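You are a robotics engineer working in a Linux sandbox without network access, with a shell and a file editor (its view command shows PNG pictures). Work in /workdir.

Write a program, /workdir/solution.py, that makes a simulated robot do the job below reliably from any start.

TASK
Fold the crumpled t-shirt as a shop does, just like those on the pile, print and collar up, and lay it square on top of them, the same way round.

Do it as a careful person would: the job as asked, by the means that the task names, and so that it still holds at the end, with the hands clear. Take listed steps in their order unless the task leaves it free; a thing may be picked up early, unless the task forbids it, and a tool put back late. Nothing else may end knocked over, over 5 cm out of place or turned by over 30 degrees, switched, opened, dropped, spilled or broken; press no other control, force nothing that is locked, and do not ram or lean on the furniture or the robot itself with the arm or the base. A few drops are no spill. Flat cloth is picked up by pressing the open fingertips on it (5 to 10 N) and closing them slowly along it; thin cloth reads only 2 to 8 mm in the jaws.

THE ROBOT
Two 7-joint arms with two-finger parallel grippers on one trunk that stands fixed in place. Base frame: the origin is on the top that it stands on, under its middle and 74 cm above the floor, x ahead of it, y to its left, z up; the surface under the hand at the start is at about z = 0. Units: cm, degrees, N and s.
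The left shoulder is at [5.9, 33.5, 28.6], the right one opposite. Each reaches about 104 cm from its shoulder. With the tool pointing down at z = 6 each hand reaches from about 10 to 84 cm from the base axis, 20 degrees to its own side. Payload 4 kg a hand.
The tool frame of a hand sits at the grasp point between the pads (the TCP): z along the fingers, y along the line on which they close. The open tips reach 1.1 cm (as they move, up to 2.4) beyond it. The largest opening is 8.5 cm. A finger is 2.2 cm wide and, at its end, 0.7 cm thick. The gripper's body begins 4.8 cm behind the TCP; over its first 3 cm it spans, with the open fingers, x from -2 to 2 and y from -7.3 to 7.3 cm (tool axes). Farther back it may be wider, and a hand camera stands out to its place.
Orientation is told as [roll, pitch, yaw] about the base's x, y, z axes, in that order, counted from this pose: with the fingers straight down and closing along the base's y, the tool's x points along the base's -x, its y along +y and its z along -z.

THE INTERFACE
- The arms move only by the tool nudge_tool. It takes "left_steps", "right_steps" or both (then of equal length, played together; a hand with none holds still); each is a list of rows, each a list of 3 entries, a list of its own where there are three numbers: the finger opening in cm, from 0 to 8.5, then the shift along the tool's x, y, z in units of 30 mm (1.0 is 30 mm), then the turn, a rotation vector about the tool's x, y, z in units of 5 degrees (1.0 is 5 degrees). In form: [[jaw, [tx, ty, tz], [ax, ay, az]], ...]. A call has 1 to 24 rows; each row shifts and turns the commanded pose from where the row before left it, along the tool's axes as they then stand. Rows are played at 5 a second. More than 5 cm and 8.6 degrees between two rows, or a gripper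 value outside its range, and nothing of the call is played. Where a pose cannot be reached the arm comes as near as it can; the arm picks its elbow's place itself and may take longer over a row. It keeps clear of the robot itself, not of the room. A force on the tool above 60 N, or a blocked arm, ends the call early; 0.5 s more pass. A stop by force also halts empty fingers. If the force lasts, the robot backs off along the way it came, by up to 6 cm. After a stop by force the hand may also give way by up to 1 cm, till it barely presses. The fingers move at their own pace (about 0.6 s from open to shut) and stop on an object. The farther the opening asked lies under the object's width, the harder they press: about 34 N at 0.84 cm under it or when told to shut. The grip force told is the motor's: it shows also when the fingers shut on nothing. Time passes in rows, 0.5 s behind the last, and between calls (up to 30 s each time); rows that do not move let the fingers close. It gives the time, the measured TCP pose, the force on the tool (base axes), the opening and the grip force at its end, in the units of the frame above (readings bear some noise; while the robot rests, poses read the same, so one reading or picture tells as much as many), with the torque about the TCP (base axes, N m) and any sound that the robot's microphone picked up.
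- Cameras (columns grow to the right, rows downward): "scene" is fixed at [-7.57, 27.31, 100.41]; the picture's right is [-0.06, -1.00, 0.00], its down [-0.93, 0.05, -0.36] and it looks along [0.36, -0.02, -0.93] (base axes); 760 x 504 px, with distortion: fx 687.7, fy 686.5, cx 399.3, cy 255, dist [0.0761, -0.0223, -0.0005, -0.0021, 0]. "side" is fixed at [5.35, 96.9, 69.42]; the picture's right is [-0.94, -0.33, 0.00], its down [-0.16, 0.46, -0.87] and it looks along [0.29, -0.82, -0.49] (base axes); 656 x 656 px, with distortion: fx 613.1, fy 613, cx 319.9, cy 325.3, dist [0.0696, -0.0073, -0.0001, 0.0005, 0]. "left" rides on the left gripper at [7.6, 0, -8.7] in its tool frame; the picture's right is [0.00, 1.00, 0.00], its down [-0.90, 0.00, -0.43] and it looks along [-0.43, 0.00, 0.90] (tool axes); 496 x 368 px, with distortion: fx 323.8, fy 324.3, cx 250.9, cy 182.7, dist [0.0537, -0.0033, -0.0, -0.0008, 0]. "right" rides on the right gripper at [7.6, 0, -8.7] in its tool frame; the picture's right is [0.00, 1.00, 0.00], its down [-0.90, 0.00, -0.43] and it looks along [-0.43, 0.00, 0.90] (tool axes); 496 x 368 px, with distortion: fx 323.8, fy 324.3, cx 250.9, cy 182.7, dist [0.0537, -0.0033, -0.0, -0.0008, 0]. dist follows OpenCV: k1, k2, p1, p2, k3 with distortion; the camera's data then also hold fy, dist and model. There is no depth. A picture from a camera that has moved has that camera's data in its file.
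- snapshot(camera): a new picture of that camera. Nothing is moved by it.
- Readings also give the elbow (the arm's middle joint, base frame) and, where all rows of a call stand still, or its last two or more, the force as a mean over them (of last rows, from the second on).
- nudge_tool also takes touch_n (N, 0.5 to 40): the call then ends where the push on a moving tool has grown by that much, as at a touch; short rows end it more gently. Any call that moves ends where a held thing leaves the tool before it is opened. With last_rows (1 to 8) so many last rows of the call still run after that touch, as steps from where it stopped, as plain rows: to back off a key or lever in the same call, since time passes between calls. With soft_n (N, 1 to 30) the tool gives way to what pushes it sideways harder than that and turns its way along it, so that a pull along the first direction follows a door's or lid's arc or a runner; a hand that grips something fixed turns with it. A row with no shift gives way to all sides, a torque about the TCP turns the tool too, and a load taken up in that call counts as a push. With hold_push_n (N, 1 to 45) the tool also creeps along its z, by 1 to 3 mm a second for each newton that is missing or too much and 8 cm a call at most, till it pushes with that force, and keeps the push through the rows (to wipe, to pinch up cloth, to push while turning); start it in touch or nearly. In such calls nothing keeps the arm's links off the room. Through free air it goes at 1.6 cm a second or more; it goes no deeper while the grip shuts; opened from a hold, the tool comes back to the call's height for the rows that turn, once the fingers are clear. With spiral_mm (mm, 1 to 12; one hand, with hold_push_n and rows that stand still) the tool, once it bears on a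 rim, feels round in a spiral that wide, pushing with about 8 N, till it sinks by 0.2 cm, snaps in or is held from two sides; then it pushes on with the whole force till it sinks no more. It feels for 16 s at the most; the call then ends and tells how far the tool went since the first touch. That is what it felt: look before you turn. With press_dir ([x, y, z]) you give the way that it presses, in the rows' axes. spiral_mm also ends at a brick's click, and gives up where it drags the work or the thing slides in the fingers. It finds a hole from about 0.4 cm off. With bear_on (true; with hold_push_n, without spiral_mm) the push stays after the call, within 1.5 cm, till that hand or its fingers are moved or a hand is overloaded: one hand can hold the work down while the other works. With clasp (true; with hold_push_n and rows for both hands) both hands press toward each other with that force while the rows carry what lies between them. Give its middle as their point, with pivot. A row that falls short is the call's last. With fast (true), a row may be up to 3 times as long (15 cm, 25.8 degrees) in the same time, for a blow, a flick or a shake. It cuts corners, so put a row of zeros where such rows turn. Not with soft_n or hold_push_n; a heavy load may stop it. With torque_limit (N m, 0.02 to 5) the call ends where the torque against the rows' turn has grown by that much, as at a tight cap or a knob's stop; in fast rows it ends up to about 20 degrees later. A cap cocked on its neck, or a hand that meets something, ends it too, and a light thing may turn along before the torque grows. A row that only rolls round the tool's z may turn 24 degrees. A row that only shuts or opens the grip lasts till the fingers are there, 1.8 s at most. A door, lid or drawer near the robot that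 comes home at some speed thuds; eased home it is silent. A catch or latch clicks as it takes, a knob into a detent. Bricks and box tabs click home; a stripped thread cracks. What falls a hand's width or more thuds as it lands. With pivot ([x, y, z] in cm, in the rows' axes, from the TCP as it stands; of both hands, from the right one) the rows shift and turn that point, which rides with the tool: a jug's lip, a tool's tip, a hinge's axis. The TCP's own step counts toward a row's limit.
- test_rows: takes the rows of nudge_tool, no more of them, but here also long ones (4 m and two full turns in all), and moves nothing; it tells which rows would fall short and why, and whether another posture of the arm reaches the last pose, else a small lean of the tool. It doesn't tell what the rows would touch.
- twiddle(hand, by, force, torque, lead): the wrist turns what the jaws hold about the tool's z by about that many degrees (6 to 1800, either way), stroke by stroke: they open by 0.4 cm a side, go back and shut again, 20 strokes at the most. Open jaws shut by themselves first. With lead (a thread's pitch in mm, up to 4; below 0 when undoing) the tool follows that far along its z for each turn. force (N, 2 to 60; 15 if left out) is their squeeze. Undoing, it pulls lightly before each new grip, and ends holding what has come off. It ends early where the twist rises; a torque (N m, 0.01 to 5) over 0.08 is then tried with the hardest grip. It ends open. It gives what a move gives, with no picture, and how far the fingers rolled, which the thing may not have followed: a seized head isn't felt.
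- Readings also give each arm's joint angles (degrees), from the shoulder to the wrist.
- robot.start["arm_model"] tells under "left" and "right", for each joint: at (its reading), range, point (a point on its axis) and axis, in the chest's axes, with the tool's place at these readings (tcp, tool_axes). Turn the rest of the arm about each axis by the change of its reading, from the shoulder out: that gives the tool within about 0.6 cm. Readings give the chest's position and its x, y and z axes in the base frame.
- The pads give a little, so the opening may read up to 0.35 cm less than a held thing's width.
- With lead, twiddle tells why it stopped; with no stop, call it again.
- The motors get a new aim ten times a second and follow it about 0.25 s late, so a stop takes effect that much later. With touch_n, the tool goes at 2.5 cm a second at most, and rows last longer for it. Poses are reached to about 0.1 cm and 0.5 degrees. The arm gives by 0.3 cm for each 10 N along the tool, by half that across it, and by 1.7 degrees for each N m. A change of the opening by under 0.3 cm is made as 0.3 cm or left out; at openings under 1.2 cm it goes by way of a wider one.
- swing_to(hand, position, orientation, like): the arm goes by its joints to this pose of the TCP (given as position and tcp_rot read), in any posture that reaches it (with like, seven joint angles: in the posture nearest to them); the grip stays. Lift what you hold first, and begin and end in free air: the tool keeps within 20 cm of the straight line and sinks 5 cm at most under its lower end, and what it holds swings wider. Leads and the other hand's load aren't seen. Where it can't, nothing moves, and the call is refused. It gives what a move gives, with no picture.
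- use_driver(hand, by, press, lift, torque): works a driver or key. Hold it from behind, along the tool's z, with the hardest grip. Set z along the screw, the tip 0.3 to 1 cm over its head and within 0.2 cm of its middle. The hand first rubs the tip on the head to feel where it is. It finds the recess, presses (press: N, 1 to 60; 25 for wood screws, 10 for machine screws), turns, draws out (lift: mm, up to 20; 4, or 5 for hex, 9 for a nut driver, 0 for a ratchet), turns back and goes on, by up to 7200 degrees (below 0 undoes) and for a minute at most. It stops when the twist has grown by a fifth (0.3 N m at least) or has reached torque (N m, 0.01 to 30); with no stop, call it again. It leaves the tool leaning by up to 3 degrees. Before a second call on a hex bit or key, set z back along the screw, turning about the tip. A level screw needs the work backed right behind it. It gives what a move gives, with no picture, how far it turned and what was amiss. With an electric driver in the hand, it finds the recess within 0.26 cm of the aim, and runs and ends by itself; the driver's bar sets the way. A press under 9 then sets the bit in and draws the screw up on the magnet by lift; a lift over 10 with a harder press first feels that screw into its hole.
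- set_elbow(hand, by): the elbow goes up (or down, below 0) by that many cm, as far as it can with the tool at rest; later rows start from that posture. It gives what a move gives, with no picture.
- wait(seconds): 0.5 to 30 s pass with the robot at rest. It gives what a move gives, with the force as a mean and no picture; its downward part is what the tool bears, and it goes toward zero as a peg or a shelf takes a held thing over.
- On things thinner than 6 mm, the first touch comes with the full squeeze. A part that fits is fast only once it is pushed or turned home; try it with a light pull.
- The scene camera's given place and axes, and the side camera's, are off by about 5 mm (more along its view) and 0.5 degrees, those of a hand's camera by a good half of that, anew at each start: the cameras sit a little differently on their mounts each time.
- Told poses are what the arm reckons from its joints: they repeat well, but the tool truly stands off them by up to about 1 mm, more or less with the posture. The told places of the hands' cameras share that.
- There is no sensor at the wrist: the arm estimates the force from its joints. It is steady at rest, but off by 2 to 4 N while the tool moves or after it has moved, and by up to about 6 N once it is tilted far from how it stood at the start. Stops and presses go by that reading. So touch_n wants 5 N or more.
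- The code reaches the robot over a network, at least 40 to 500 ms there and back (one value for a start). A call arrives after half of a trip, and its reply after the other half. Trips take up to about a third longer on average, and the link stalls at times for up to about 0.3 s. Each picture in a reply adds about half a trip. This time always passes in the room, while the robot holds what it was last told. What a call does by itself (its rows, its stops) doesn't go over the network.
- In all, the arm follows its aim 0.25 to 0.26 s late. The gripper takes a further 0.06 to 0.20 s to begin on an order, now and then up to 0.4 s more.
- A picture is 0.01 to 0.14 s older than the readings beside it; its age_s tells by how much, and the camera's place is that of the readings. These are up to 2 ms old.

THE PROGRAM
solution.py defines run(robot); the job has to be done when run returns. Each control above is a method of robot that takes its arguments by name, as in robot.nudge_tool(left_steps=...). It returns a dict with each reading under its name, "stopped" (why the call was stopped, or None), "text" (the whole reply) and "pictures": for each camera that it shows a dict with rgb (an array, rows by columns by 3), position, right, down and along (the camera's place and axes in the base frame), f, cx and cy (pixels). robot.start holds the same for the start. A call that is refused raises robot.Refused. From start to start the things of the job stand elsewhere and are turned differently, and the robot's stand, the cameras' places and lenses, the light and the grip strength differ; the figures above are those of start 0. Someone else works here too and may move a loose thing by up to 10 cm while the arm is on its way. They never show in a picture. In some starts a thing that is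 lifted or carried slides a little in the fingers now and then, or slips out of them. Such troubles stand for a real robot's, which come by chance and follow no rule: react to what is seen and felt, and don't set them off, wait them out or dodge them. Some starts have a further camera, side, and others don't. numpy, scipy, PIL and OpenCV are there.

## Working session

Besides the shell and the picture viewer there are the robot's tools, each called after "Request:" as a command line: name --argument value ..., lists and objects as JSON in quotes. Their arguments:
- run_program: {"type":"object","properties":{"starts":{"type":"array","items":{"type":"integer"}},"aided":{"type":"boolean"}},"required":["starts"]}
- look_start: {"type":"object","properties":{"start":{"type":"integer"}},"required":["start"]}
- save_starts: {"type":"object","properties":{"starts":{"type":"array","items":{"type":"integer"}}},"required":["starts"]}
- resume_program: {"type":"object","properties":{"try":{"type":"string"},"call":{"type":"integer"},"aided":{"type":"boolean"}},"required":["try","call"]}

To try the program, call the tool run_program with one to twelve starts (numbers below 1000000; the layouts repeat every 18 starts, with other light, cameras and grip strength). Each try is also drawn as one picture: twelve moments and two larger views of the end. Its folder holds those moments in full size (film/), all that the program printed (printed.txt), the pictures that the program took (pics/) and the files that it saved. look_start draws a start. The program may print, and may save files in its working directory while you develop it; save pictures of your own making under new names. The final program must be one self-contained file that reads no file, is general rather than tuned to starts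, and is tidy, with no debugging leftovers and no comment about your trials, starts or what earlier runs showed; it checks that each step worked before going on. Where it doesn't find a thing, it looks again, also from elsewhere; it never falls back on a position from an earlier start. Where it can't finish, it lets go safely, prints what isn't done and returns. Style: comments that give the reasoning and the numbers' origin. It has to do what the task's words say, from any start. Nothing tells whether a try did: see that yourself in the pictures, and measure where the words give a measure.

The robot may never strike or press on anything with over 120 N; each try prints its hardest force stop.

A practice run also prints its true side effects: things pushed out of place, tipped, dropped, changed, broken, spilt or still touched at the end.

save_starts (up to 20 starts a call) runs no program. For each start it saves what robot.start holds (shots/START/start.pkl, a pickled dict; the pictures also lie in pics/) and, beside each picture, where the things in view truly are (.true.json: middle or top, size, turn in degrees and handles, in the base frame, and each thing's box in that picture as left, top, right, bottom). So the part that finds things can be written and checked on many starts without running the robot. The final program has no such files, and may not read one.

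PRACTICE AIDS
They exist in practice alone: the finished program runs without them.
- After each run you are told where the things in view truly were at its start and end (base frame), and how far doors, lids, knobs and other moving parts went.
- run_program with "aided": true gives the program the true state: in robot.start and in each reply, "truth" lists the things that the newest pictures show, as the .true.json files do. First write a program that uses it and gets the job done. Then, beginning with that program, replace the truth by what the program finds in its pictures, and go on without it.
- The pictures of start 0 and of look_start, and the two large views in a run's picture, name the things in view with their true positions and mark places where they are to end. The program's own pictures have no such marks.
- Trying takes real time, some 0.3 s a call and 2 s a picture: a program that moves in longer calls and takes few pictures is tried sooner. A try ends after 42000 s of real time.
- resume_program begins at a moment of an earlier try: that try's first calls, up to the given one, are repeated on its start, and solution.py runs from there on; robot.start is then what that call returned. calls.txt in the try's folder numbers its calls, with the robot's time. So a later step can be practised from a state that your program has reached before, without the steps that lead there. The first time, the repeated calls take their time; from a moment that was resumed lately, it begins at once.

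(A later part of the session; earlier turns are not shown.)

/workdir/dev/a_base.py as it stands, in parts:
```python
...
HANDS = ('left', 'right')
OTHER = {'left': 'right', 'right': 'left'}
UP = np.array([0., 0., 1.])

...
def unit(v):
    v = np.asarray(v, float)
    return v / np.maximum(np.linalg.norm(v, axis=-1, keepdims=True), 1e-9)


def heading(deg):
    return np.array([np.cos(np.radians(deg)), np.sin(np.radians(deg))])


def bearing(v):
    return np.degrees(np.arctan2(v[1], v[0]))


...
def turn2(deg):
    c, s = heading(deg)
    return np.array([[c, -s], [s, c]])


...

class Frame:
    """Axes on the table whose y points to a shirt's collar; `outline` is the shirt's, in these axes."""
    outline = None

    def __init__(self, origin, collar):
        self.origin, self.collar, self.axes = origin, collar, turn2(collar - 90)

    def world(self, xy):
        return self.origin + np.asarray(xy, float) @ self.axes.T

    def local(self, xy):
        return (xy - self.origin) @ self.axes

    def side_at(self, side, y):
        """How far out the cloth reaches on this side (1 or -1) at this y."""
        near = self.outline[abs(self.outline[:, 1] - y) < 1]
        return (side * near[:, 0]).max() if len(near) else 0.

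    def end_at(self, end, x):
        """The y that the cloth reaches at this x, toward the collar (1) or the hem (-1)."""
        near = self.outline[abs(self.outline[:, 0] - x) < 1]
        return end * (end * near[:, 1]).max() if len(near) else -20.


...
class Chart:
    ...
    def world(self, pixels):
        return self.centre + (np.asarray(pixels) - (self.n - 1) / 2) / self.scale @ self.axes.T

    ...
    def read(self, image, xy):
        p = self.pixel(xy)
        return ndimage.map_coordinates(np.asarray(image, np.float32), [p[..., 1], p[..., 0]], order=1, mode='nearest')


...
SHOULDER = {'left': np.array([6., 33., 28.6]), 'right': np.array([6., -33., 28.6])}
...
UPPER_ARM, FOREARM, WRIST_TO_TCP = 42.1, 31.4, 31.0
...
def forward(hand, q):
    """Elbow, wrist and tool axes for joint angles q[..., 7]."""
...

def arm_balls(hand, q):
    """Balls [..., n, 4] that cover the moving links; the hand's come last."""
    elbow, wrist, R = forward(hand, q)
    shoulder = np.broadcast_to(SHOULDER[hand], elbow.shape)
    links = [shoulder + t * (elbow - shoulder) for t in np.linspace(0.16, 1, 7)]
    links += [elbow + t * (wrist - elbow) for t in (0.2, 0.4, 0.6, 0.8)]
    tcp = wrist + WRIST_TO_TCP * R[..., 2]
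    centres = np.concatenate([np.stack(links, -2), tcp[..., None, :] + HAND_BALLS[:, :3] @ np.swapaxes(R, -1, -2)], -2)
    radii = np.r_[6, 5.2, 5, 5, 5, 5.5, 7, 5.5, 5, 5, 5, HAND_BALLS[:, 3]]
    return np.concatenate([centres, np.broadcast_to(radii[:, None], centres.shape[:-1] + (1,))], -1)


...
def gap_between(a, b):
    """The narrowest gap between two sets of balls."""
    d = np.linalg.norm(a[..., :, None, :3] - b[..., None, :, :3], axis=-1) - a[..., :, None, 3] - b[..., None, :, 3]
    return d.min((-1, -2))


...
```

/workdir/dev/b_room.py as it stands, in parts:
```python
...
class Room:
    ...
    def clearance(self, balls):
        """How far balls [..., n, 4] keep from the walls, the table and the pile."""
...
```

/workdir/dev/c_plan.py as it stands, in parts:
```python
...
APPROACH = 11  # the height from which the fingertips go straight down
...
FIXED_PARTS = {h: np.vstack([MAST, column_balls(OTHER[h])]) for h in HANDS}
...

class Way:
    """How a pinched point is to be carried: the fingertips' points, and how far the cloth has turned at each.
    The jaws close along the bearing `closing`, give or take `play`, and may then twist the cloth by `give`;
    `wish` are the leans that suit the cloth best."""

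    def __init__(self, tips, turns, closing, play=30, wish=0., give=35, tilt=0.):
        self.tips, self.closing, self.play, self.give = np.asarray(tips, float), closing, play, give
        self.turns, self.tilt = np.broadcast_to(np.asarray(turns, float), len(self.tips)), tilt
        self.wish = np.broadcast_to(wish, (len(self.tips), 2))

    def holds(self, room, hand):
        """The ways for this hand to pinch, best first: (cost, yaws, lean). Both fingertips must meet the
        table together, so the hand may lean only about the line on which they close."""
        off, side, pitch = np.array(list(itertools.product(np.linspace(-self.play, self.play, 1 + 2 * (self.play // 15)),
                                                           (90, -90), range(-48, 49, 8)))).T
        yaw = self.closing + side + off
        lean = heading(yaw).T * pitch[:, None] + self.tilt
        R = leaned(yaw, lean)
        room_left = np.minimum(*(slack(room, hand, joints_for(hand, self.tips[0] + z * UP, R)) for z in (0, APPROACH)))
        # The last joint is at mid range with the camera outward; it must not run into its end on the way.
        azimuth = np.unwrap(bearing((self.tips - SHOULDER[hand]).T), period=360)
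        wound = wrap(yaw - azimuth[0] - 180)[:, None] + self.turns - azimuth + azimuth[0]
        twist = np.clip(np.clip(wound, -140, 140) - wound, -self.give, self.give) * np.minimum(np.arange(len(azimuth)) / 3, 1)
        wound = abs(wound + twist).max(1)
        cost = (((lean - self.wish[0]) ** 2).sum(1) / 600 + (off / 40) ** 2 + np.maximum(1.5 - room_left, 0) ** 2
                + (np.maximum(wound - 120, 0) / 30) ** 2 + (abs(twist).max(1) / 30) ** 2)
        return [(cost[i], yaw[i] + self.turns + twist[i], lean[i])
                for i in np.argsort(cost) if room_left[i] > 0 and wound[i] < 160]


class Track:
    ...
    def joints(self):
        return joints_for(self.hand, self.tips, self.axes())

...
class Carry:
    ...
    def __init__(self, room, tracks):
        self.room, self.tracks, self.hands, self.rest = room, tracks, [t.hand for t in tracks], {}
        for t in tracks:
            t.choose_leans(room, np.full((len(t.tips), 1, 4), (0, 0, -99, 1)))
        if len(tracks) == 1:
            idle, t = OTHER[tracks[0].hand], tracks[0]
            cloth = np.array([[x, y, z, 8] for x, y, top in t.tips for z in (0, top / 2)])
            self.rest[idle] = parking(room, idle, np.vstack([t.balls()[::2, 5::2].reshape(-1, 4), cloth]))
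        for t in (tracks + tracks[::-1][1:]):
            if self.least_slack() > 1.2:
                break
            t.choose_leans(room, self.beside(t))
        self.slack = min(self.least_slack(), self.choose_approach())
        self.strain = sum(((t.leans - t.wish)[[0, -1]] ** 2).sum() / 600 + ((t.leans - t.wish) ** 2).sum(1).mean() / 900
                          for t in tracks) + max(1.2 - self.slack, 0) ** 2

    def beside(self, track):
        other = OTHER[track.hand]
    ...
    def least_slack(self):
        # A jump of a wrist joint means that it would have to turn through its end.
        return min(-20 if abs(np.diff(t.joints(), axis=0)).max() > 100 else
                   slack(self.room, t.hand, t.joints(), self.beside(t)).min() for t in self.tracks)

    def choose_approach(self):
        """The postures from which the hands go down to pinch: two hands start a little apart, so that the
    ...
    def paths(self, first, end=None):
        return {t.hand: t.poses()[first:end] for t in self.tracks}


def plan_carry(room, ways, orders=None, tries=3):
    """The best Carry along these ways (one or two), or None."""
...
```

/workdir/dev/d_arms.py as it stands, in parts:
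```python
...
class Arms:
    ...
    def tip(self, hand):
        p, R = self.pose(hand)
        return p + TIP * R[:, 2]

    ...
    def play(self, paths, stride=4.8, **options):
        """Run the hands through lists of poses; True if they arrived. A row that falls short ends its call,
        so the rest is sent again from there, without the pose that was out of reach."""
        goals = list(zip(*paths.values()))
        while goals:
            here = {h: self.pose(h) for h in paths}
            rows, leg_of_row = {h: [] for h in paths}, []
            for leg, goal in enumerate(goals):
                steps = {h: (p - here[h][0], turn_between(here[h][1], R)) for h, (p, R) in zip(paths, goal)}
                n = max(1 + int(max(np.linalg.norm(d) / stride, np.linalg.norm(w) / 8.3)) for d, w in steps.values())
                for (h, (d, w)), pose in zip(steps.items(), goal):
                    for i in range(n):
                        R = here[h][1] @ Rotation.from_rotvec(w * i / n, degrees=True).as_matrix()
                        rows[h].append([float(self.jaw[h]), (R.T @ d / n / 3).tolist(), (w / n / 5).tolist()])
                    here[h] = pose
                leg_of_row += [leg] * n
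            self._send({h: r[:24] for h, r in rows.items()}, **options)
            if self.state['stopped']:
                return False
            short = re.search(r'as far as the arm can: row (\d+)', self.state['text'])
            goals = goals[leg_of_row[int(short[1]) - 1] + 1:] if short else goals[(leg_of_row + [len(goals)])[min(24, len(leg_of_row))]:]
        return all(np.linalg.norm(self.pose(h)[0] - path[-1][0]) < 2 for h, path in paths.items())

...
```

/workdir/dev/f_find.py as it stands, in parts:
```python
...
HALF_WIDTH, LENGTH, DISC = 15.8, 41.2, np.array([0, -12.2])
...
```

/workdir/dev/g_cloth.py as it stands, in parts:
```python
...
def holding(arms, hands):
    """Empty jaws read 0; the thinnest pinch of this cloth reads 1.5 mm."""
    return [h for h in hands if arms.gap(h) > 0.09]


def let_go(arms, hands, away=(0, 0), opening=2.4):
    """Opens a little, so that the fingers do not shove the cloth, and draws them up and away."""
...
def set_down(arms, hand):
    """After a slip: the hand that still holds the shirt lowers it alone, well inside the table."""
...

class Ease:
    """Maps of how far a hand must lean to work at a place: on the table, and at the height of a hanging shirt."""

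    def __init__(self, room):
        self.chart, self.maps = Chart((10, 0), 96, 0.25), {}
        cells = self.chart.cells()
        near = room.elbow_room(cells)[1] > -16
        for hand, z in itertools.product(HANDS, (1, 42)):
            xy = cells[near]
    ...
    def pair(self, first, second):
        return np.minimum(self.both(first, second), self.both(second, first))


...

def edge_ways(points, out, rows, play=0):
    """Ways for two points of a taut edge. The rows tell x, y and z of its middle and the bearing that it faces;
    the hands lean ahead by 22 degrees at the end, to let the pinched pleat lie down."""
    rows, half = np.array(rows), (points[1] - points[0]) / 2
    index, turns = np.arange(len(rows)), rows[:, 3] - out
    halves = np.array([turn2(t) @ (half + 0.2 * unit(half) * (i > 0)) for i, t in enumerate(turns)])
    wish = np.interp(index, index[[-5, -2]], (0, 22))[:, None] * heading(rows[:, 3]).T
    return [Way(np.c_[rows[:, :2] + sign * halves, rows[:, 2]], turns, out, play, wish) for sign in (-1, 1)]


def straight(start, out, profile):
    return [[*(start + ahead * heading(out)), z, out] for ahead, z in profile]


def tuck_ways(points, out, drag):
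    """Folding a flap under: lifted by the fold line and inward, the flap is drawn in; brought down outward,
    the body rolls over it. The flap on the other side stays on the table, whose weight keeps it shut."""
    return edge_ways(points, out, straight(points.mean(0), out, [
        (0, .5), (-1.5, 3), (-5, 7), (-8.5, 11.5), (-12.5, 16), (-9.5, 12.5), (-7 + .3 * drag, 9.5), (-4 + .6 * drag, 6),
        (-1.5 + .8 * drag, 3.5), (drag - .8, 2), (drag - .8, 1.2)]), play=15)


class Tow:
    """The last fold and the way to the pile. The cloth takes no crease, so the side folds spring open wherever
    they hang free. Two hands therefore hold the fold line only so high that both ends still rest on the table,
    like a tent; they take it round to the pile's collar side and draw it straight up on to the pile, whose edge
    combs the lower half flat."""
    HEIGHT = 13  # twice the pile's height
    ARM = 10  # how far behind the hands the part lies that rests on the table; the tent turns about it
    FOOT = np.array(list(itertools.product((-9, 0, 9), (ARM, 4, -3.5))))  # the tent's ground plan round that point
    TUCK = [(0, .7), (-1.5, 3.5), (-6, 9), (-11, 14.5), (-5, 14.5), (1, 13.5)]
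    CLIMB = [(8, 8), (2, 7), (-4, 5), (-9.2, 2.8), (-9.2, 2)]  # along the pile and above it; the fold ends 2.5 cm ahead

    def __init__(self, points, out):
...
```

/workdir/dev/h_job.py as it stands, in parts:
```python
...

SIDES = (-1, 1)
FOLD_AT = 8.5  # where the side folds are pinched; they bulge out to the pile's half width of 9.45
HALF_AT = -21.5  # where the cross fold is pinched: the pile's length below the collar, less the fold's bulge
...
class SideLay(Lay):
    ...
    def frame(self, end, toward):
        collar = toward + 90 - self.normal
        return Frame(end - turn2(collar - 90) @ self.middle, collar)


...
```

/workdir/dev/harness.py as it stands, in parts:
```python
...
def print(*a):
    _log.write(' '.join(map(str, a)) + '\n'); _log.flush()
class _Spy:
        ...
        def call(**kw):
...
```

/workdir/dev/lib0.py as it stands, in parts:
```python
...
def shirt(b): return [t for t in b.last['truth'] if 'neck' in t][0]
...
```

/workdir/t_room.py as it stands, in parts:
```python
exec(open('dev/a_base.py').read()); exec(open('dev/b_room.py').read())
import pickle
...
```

```bash
cd /workdir && cat > t_sw.py <<'E'
from dv import *
import re,ast
data=[]
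for d in sorted(glob.glob('runs/01[6-9]_*')+glob.glob('runs/009_*')+glob.glob('runs/02*')):
    prev={}; call=None
    for line in open(d+'/log.txt'):
        m=re.match(r'\s+#(\d+) (\w+) (\{.*?\})',line)
        if m: call=(m[2],ast.literal_eval(m[3]))
        m=re.match(r'\s+(left|right) (\[.*?\]) (\[.*?\]) F.* q (\[.*\])',line)
        if m:
            h=m[1]; q=np.array(ast.literal_eval(m[4]),float)
            if call[0]=='nudge_tool' and h in prev: data.append((h,prev[h],q,call[1].get(h+'_steps'),d))
            prev[h]=q
def pose(h,q):
    e,w,R=forward(h,q); return w+31*R[:,2],R
def off(h,q):
    e,w,R=forward(h,q); n=unit(np.cross(w-SHOULDER[h],UP)); return (e-SHOULDER[h])@n
def jac(h,q):
    p,R=pose(h,q); J=np.zeros((6,7))
    for i in range(7):
        d=np.zeros(7); d[i]=.01; p2,R2=pose(h,q+d); J[:3,i]=(p2-p)/.01; J[3:,i]=Rotation.from_matrix(R2@R.T).as_rotvec(degrees=True)/.01
    return J
def sim(h,q0,q1,W,n=8):
    q=q0.copy()
    for t in np.linspace(0,1,n+1)[1:]:
        P,RR=pose(h,q0+(q1-q0)*t)
        for _ in range(2):
            p,R=pose(h,q); J=jac(h,q); dx=np.r_[P-p,Rotation.from_matrix(RR@R.T).as_rotvec(degrees=True)]
            q=q+W*(J.T@np.linalg.solve((J*W)@J.T+1e-4*np.eye(6),dx))
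    return q
big=[x for x in data if abs(x[2]-x[1]).max()>15]
print(len(data),len(big))
o=np.array([(off(h,a),off(h,b)) for h,a,b,*_ in big]); print('abs offset pct',np.percentile(abs(o[:,1]),[50,75,90,97,100]).round(1))
S=big[::3]
for W in (np.ones(7),np.array([1,1,.5,1,1,1,1]),np.array([1,1,1,1,3,3,3])):
    r=np.array([(off(h,a),off(h,b),off(h,sim(h,a,b,W))) for h,a,b,*_ in S])
    A=np.c_[r[:,0],r[:,2]-r[:,0]]; c=np.linalg.lstsq(A,r[:,1],rcond=None)[0]
    print(W,'res',np.percentile(abs(r[:,1]-r[:,2]),[50,75,90,97,100]).round(1),'fit',c.round(2),np.percentile(abs(A@c-r[:,1]),[50,75,90,97,100]).round(1))
for (h,a,b,n,d),x in list(zip(S,r))[:25]: print(h,n,a.astype(int),b.astype(int),x.round(1))
E
OMP_NUM_THREADS=1 python3 t_sw.py
```

```text
2064 766
abs offset pct [ 1.7  4.1  9.7 16.3 23.7]
[1. 1. 1. 1. 1. 1. 1.] res [ 0.3  1.2  2.4  6.8 25.3] fit [0.92 0.87] [ 0.3  1.2  2.7  7.3 24.2]
[1.  1.  0.5 1.  1.  1.  1. ] res [ 0.7  1.5  3.3  7.6 28.1] fit [0.9  0.85] [ 0.5  1.5  3.7  8.  26.8]
[1 1 1 1 3 3 3] res [ 0.6  1.4  2.3  6.7 31.9] fit [0.82 0.77] [ 0.8  1.6  3.2  7.7 28.9]
left 3 [  62   18    1  122   11   43 -119] [  65   34    4  128   14   22 -123] [0.2 1.2 0.7]
left 3 [-47  19   2 120  -1  41  25] [-47  34   2 126  -2  20  25] [0.4 0.6 0.6]
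left 12 [-52 -20   9 114   3  87  90] [-28  38  -9 114   8  21  44] [-3.8 -2.9 -3.1]
left 3 [-20  29  -2 103   1  49  51] [-20  40  -1 108   2  32  50] [-0.5 -0.3 -0.4]
left 12 [-27 -22  24 113   9  87  79] [-15  40   9 105 -10  35  60] [-10.4   2.9   3.4]
left 14 [-25  39  -3 114  -9  22  47] [-24 -28  16 117   8  90  68] [ -1.  -11.6  -7.4]
right 12 [ 63  10 -20  88   3  83 -53] [ 37  52 -10  79  10  50 -20] [2.1 3.1 2.1]
right 14 [ 46  50   2  86   6  38 -47] [ 70  18 -15  78   4  85 -55] [-0.7  2.4  2. ]
left 3 [-24  15  -1 130  -8  50 -18] [-26  34  -3 136 -11  24 -13] [-0.2 -0.9 -0.6]
left 12 [-21 -26  23 115  10  89  72] [-11  40  10 107 -11  34  58] [-13.2   3.2   3.7]
left 23 [-40  37  -4 138 -20  28 -10] [-24  -5   2  90 -10  74  57] [-1.3 -0.1  1. ]
right 18 [ 78  42  -1  33  -5  66 -18] [ 47  35 -12 126 -15  18  18] [0.1 3.7 1.5]
left 18 [ 28   9  24  64  -4 108  -4] [ 61  61  13  56 -13  64 -50] [2.1 3.3 2.3]
left 24 [ 27  35   0 124   0  20 -45] [ -3 -32  23 117  12  93  53] [  0.  -18.7 -18.5]
right 12 [ 53  14 -35  84   8  84 -58] [ 32  55 -22  75  23  55 -29] [4.6 6.7 6.2]
right 17 [ 44  54   0  73   0  52 -14] [ 75  17  -8  79   2  85 -52] [0.  1.2 1.6]
left 3 [ -8  19  -1 129  -2  56  -3] [ -9  37  -1 134  -3  33  -1] [-0.2 -0.3 -0.3]
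left 18 [ 13 -23 -36  92 -20 111 -68] [ -1  48  -9  93  -3  55 -19] [15.3 -3.  -5.2]
right 3 [ 36  18  -1 122  -6  46 -35] [ 36  34  -3 128  -8  25 -32] [0.2 0.9 0.7]
left 12 [ 15 -36  32 116  18  96  44] [  7  44  37 108 -39  42  83] [-24.3  12.1  14. ]
left 23 [-14  34   4 138  22  22  19] [-53 -34 -83  64 -38 115 -91] [ 1.2 16.5 -8.2]
right 18 [ 12  -2 -16  81   0 101  47] [ 47  68 -16  42  22  67  15] [-0.4  3.3  4.5]
right 3 [35 32  1 96 -1 52  6] [ 35  43   1 101  -1  36   6] [-0.3 -0.3 -0.3]
left 12 [ 18 -36  40 113  22  95  49] [  8  49  48 105 -48  49  95] [-24.7  15.9  17.8]
left 17 [  75   42    1  104   -2   34 -113] [ 52  32  -8  32  -4 102 -45] [ 0.3 -1.  -0.3]
```

```bash
cd /workdir && cp -r dev dev_016
python3 - <<'E'
import re
def sub(f,a,b,n=1):
    s=open(f).read(); assert s.count(a)>=1,(f,a); open(f,'w').write(s.replace(a,b) if n==0 else s.replace(a,b,n))
sub('dev/a_base.py','''def arm_balls(hand, q):''','''def drifted(hand, planned):
    """The postures in which the arm really goes through the poses of these: it changes its joints as little as
    it can, so the elbow lags behind the hand's swing by up to 25 cm."""
    q, taken = planned[0], [planned[0]]
    for a, b in zip(planned, planned[1:]):
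        for goal in a + np.outer((0.33, 0.67, 1, 1), b - a):
            _, wrist, R = forward(hand, np.vstack([goal, q, q + 0.01 * np.eye(7)]))
            place = np.c_[wrist, WRIST_TO_TCP * R.reshape(-1, 9)]
            q = q + np.linalg.lstsq((place[2:] - place[1]).T / 0.01, place[0] - place[1], rcond=0.01)[0]
        taken.append(q)
    return np.array(taken)


def arm_balls(hand, q):''')
sub('dev/a_base.py','''class Frame:''','''def facing(pair, inside):
    """The bearing that the edge through two points faces, away from the point `inside`."""
    out = bearing(pair[1] - pair[0]) + 90
    return out + 180 * ((inside - np.mean(pair, 0)) @ heading(out) > 0)


class Frame:''')
sub('dev/c_plan.py','''class Way:''','''def real_slack(room, paths):
    """The least room left along the joint paths {hand: q} of both arms, once their elbows have drifted."""
    real = {h: drifted(h, q) if len(q) > 1 else q for h, q in paths.items()}
    balls = {h: arm_balls(h, q) for h, q in real.items()}
    return min(gap_between(*balls.values()).min(),
               *(min(room.clearance(b).min(), gap_between(b, FIXED_PARTS[h]).min()) for h, b in balls.items()))


class Way:''')
sub('dev/c_plan.py','''        self.slack = min(self.least_slack(), self.choose_approach())
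''','''        self.slack = min(self.least_slack(), self.choose_approach())
        if self.slack > 0:
            self.slack = min(self.slack, real_slack(room, {h: q[None] for h, q in self.rest.items()}
                                                    | {t.hand: np.vstack([self.approach[t.hand], t.joints()]) for t in tracks}))
''')
sub('dev/d_arms.py','''        return all(np.linalg.norm(self.pose(h)[0] - path[-1][0]) < 2 for h, path in paths.items())''','''        return all(np.linalg.norm(self.pose(h)[0] - path[-1][0]) < 3 for h, path in paths.items())''')
s=open('dev/g_cloth.py').read()
s=s[:s.index('\n\nclass Tow:')]
s=s.replace(s[s.index('def edge_ways'):],'''def edge_ways(points, out, rows, play=0):
    """Ways for two points of a taut edge. The rows tell x, y and z of its middle and the bearing that it faces;
    the hands lean ahead by 22 degrees at the end, to let the pinched pleat lie down."""
    rows, half = np.array(rows), (points[1] - points[0]) / 2
    index, turns = np.arange(len(rows)), rows[:, 3] - out
    halves = np.array([turn2(t) @ (half + 0.2 * unit(half) * (i > 0)) for i, t in enumerate(turns)])
    wish = np.interp(index, index[[-5, -2]], (0, 22))[:, None] * heading(rows[:, 3]).T
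    return [Way(np.c_[rows[:, :2] + sign * halves, rows[:, 2]], turns, out, play, wish) for sign in SIDES]


def straight(start, out, profile):
    return [[*(start + ahead * heading(out)), z, out] for ahead, z in profile]


# Folding a flap under, as (outward, up) from the fold line. Lifted inward, the flap is drawn in; brought down
# outward, the body rolls over it. The cloth takes no crease, so earlier folds spring open wherever they hang free:
# the hands go only so high that the far part of the shirt still rests on the table.
SIDE_TUCK = [(0, .5), (-1.5, 3), (-5, 7), (-8.5, 11), (-12, 15), (-9, 12), (-6.3, 9.2), (-3, 6), (-.3, 3.5), (.7, 2), (.7, 1.2)]
HEM_TUCK = [(0, .7), (-1.5, 3.5), (-6, 9), (-11, 14.5), (-5, 14.5), (0, 10), (3, 5), (4.5, 2.5), (4.5, 1.8)]


class Tuck:
    """Folding under what lies beyond two points of the shirt."""

    def __init__(self, frame, grips, profile):
        self.points, self.profile = frame.world(grips), profile
        self.out = facing(self.points, frame.world(DISC))

    def plan(self, room, tries=3):
        rows = straight(self.points.mean(0), self.out, self.profile)
        self.carry = plan_carry(room, edge_ways(self.points, self.out, rows, play=15), tries=tries)
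        return self.carry is not None
''')
s=s.replace('''class Ease:''','''def free_hands(arms):
    """After a mishap: puts down what is held and lifts the hands off the table."""
    aloft = [h for h in holding(arms, HANDS) if arms.jaw[h] == 0 and arms.tip(h)[2] > 14][:1]
    others = [h for h in HANDS if h not in aloft and (arms.jaw[h] == 0 or arms.tip(h)[2] < APPROACH - 2)]
    if others:
        let_go(arms, others)
    for hand in aloft:
        set_down(arms, hand)


class Ease:''')
open('dev/g_cloth.py','w').write(s)
sub('dev/a_base.py',"UP = np.array([0., 0., 1.])","SIDES = (-1, 1)\nUP = np.array([0., 0., 1.])")
E
grep -h "FOLD? folded \[-1, 1\]\|FOLD? folded \[-\?1\]" runs/016_start{17,12,5,1}/log.txt | cut -c1-330; grep -h "PACKET\|widths\|own\|END\|SHAPE" runs/021_start17/log.txt runs/022_start17/log.txt | cut -c1-300; cat t_k.py
```

```text
FOLD? folded [1] flat [-1] skew 1.7 [[18.7, 23.4, 23.3, 22.0, 20.4, 15.7, 15.5, 15.1, 15.0, 14.9, 14.9, 14.8], [8.9, 8.9, 8.9, 8.5, 8.1, 8.4, 8.4, 8.5, 8.5, 8.6, 8.9, 8.9]] [[-1.2, -0.4, -1.2, -0.2, -1.3], [-41.8, -41.7, -41.5, -41.3, -41.1]]
FOLD? folded [-1, 1] flat [] skew 1.6 [[9.4, 9.7, 9.7, 9.5, 9.4, 9.5, 9.4, 9.5, 9.6, 9.7, 9.9, 9.9], [9.6, 9.8, 9.7, 9.6, 8.8, 9.0, 9.3, 9.5, 9.7, 9.8, 9.9, 9.9]] [[-1.7, -0.6, -1.5, -0.8, -1.7], [-42.7, -42.8, -42.6, -41.9, -41.5]]
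FOLD? folded [1] flat [-1] skew 0.2 [[18.4, 23.1, 23.0, 21.8, 19.9, 15.3, 15.2, 14.9, 14.6, 14.6, 14.6, 14.6], [8.4, 8.2, 8.2, 8.0, 7.9, 7.8, 7.9, 8.0, 8.2, 8.4, 8.3, 8.1]] [[-0.6, 0.5, -0.5, 0.7, -0.7], [-41.9, -42.0, -42.0, -42.3, -41.4]]
FOLD? folded [-1, 1] flat [] skew 0.8 [[9.8, 10.0, 9.9, 9.9, 9.8, 10.0, 10.0, 10.0, 10.1, 10.1, 10.0, 10.3], [8.7, 8.9, 9.0, 9.1, 9.2, 9.1, 9.1, 9.1, 9.0, 9.1, 9.0, 8.6]] [[-0.5, 0.8, -0.5, 0.9, -0.8], [-43.0, -42.8, -42.0, -42.6, -42.3]]
FOLD? folded [-1] flat [1] skew 0.1 [[9.1, 9.1, 8.6, 8.3, 8.1, 8.1, 8.3, 8.3, 8.6, 8.5, 8.8, 9.3], [16.9, 20.9, 23.4, 22.2, 20.2, 14.2, 13.9, 13.9, 14.0, 14.0, 13.5, 13.5]] [[-0.7, 0.3, -0.9, 0.1, -1.4], [-42.7, -42.7, -42.7, -42.4, -42.4]]
FOLD? folded [-1, 1] flat [] skew 0.8 [[9.3, 9.3, 9.3, 9.3, 9.0, 9.3, 9.2, 9.2, 9.5, 9.5, 9.5, 9.7], [9.0, 8.7, 8.7, 8.7, 8.7, 9.0, 9.0, 9.0, 8.8, 9.0, 9.0, 9.0]] [[-0.5, 0.5, -1.0, -0.5, -1.5], [-42.7, -42.7, -42.7, -42.7, -42.7]]
FOLD? folded [-1] flat [1] skew 2.1 [[8.4, 8.5, 8.9, 9.3, 9.1, 9.3, 9.3, 9.1, 9.1, 8.9, 8.6, 8.4], [20.1, 20.6, 18.9, 16.9, 19.7, 16.9, 17.1, 17.1, 17.4, 17.8, 17.8, 17.8]] [[-2.5, 0.3, -0.3, 1.3, -0.1], [-42.9, -42.7, -41.3, -40.4, -39.5]]
SHAPE [[9.6, 9.5, 9.7, 9.6, 9.5, 9.4, 9.5, 9.5, 9.5, 9.6, 9.8, 10.0, 9.7], [9.4, 9.6, 9.7, 9.5, 9.0, 8.9, 9.0, 9.3, 9.6, 9.6, 9.6, 10.0, 9.7]] [[-1.1, 0.1, -1.1, -0.2, -1.5], [-42.5, -42.5, -42.1, -41.5, -41.1]]
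  own [[-5.9, -41.7], [6.4, -39.7], [-3.7, -9.0], [1.5, -8.2]] top 3.2
PACKET [36.5 25.1] 76.6 [20.7 21.7] print 79 in pile frame [-32.   27.1] 51.6
  widths [np.float64(21.1), np.float64(21.2), np.float64(21.3), np.float64(21.3), np.float64(21.0), np.float64(20.6), np.float64(20.1), np.float64(19.6), np.float64(19.2)]
  own [[-5.7, -4.6], [6.0, -4.3], [-1.6, 2.3], [2.4, 3.3]] top 4.1
PACKET [48.6 -4.7] 25.9 [20.5 21.6] print 28 in pile frame [ 0.  25.4] 0.9
  widths [np.float64(21.0), np.float64(21.3), np.float64(21.1), np.float64(21.0), np.float64(20.7), np.float64(20.2), np.float64(20.0), np.float64(19.5), np.float64(18.9)]
  own [[-6.4, -4.6], [5.1, -3.9], [-2.3, 2.8], [1.8, 3.4]] top 4.0
END corners [[-9.2, 8.2], [-9.4, -10.4], [7.8, -10.3], [10.1, 7.2]] own [[-4.8, 8.1], [4.8, 6.3], [-2.0, 3.8], [2.1, 3.4]] top 10.9 [([21.4, -17.1, 5.2], -67.0), ([25.4, -15.9, 3.1], -64.0), ([26.2, -16.1, 1.0], -67.0)]
PACKET [48.6 -4.7] 26.3 [20.5 21.6] print 29 in pile frame [ 0.  25.4] 1.3
  widths [np.float64(21.1), np.float64(21.2), np.float64(21.1), np.float64(21.1), np.float64(20.7), np.float64(20.3), np.float64(20.0), np.float64(19.5), np.float64(18.9)]
  own [[-6.5, -4.6], [5.1, -3.9], [-2.3, 2.8], [1.8, 3.4]] top 4.0
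END corners [[-10.3, 6.5], [-9.8, -11.4], [9.5, -12.5], [12.1, 4.4]] own [[-4.1, 6.1], [8.8, 5.5], [-0.5, 1.8], [1.7, 0.3]] top 10.2 [([25.5, -15.4, 5.2], -65.0), ([25.4, -15.9, 3.1], -64.0), ([26.2, -16.1, 1.0], -67.0)]
from dv import *
import sys
def note(*a): pass
for s in map(int,sys.argv[1:]):
    room,_=room_of(s); room.waiting={h:drawn_in(room,h) for h in HANDS}; pile=room.pile; out=[]; o=pile.collar+180
    for dx in (0,6,12,21):
        side=np.sign(pile.local(np.array([20.,0]))[0])
        for last in (7,3,2):
            prof=[(side*dx,16.5,.8),(side*dx,17,4),(side*dx*.9,16,8.5),(side*dx*.2,15,11)]+[(0,y,6.2+z) for y,z in [(10,9),(4,11),(-2,12.5),(-5.5,9.5),(-7.8,5),(-8.4,2.8),(-8.4,2)][:last]]
            rows=[[*pile.world((x,y)),z,o] for x,y,z in prof]; t0=time.time()
            c=plan_carry(room,edge_ways(pile.world([(side*dx-6.8,16.5),(side*dx+6.8,16.5)]),o,rows,play=15),tries=6)
            if c: break
        out.append('dx %d: %s'%(dx,c and 'n%d strain %.1f slack %.1f %s'%(last,c.strain,c.slack,[t.leans[[0,-1]].round().astype(int).tolist() for t in c.tracks])))
        if c and last==7: break
    print(s,pile.centre.round(),round(pile.collar),' | '.join(out),flush=True)
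```

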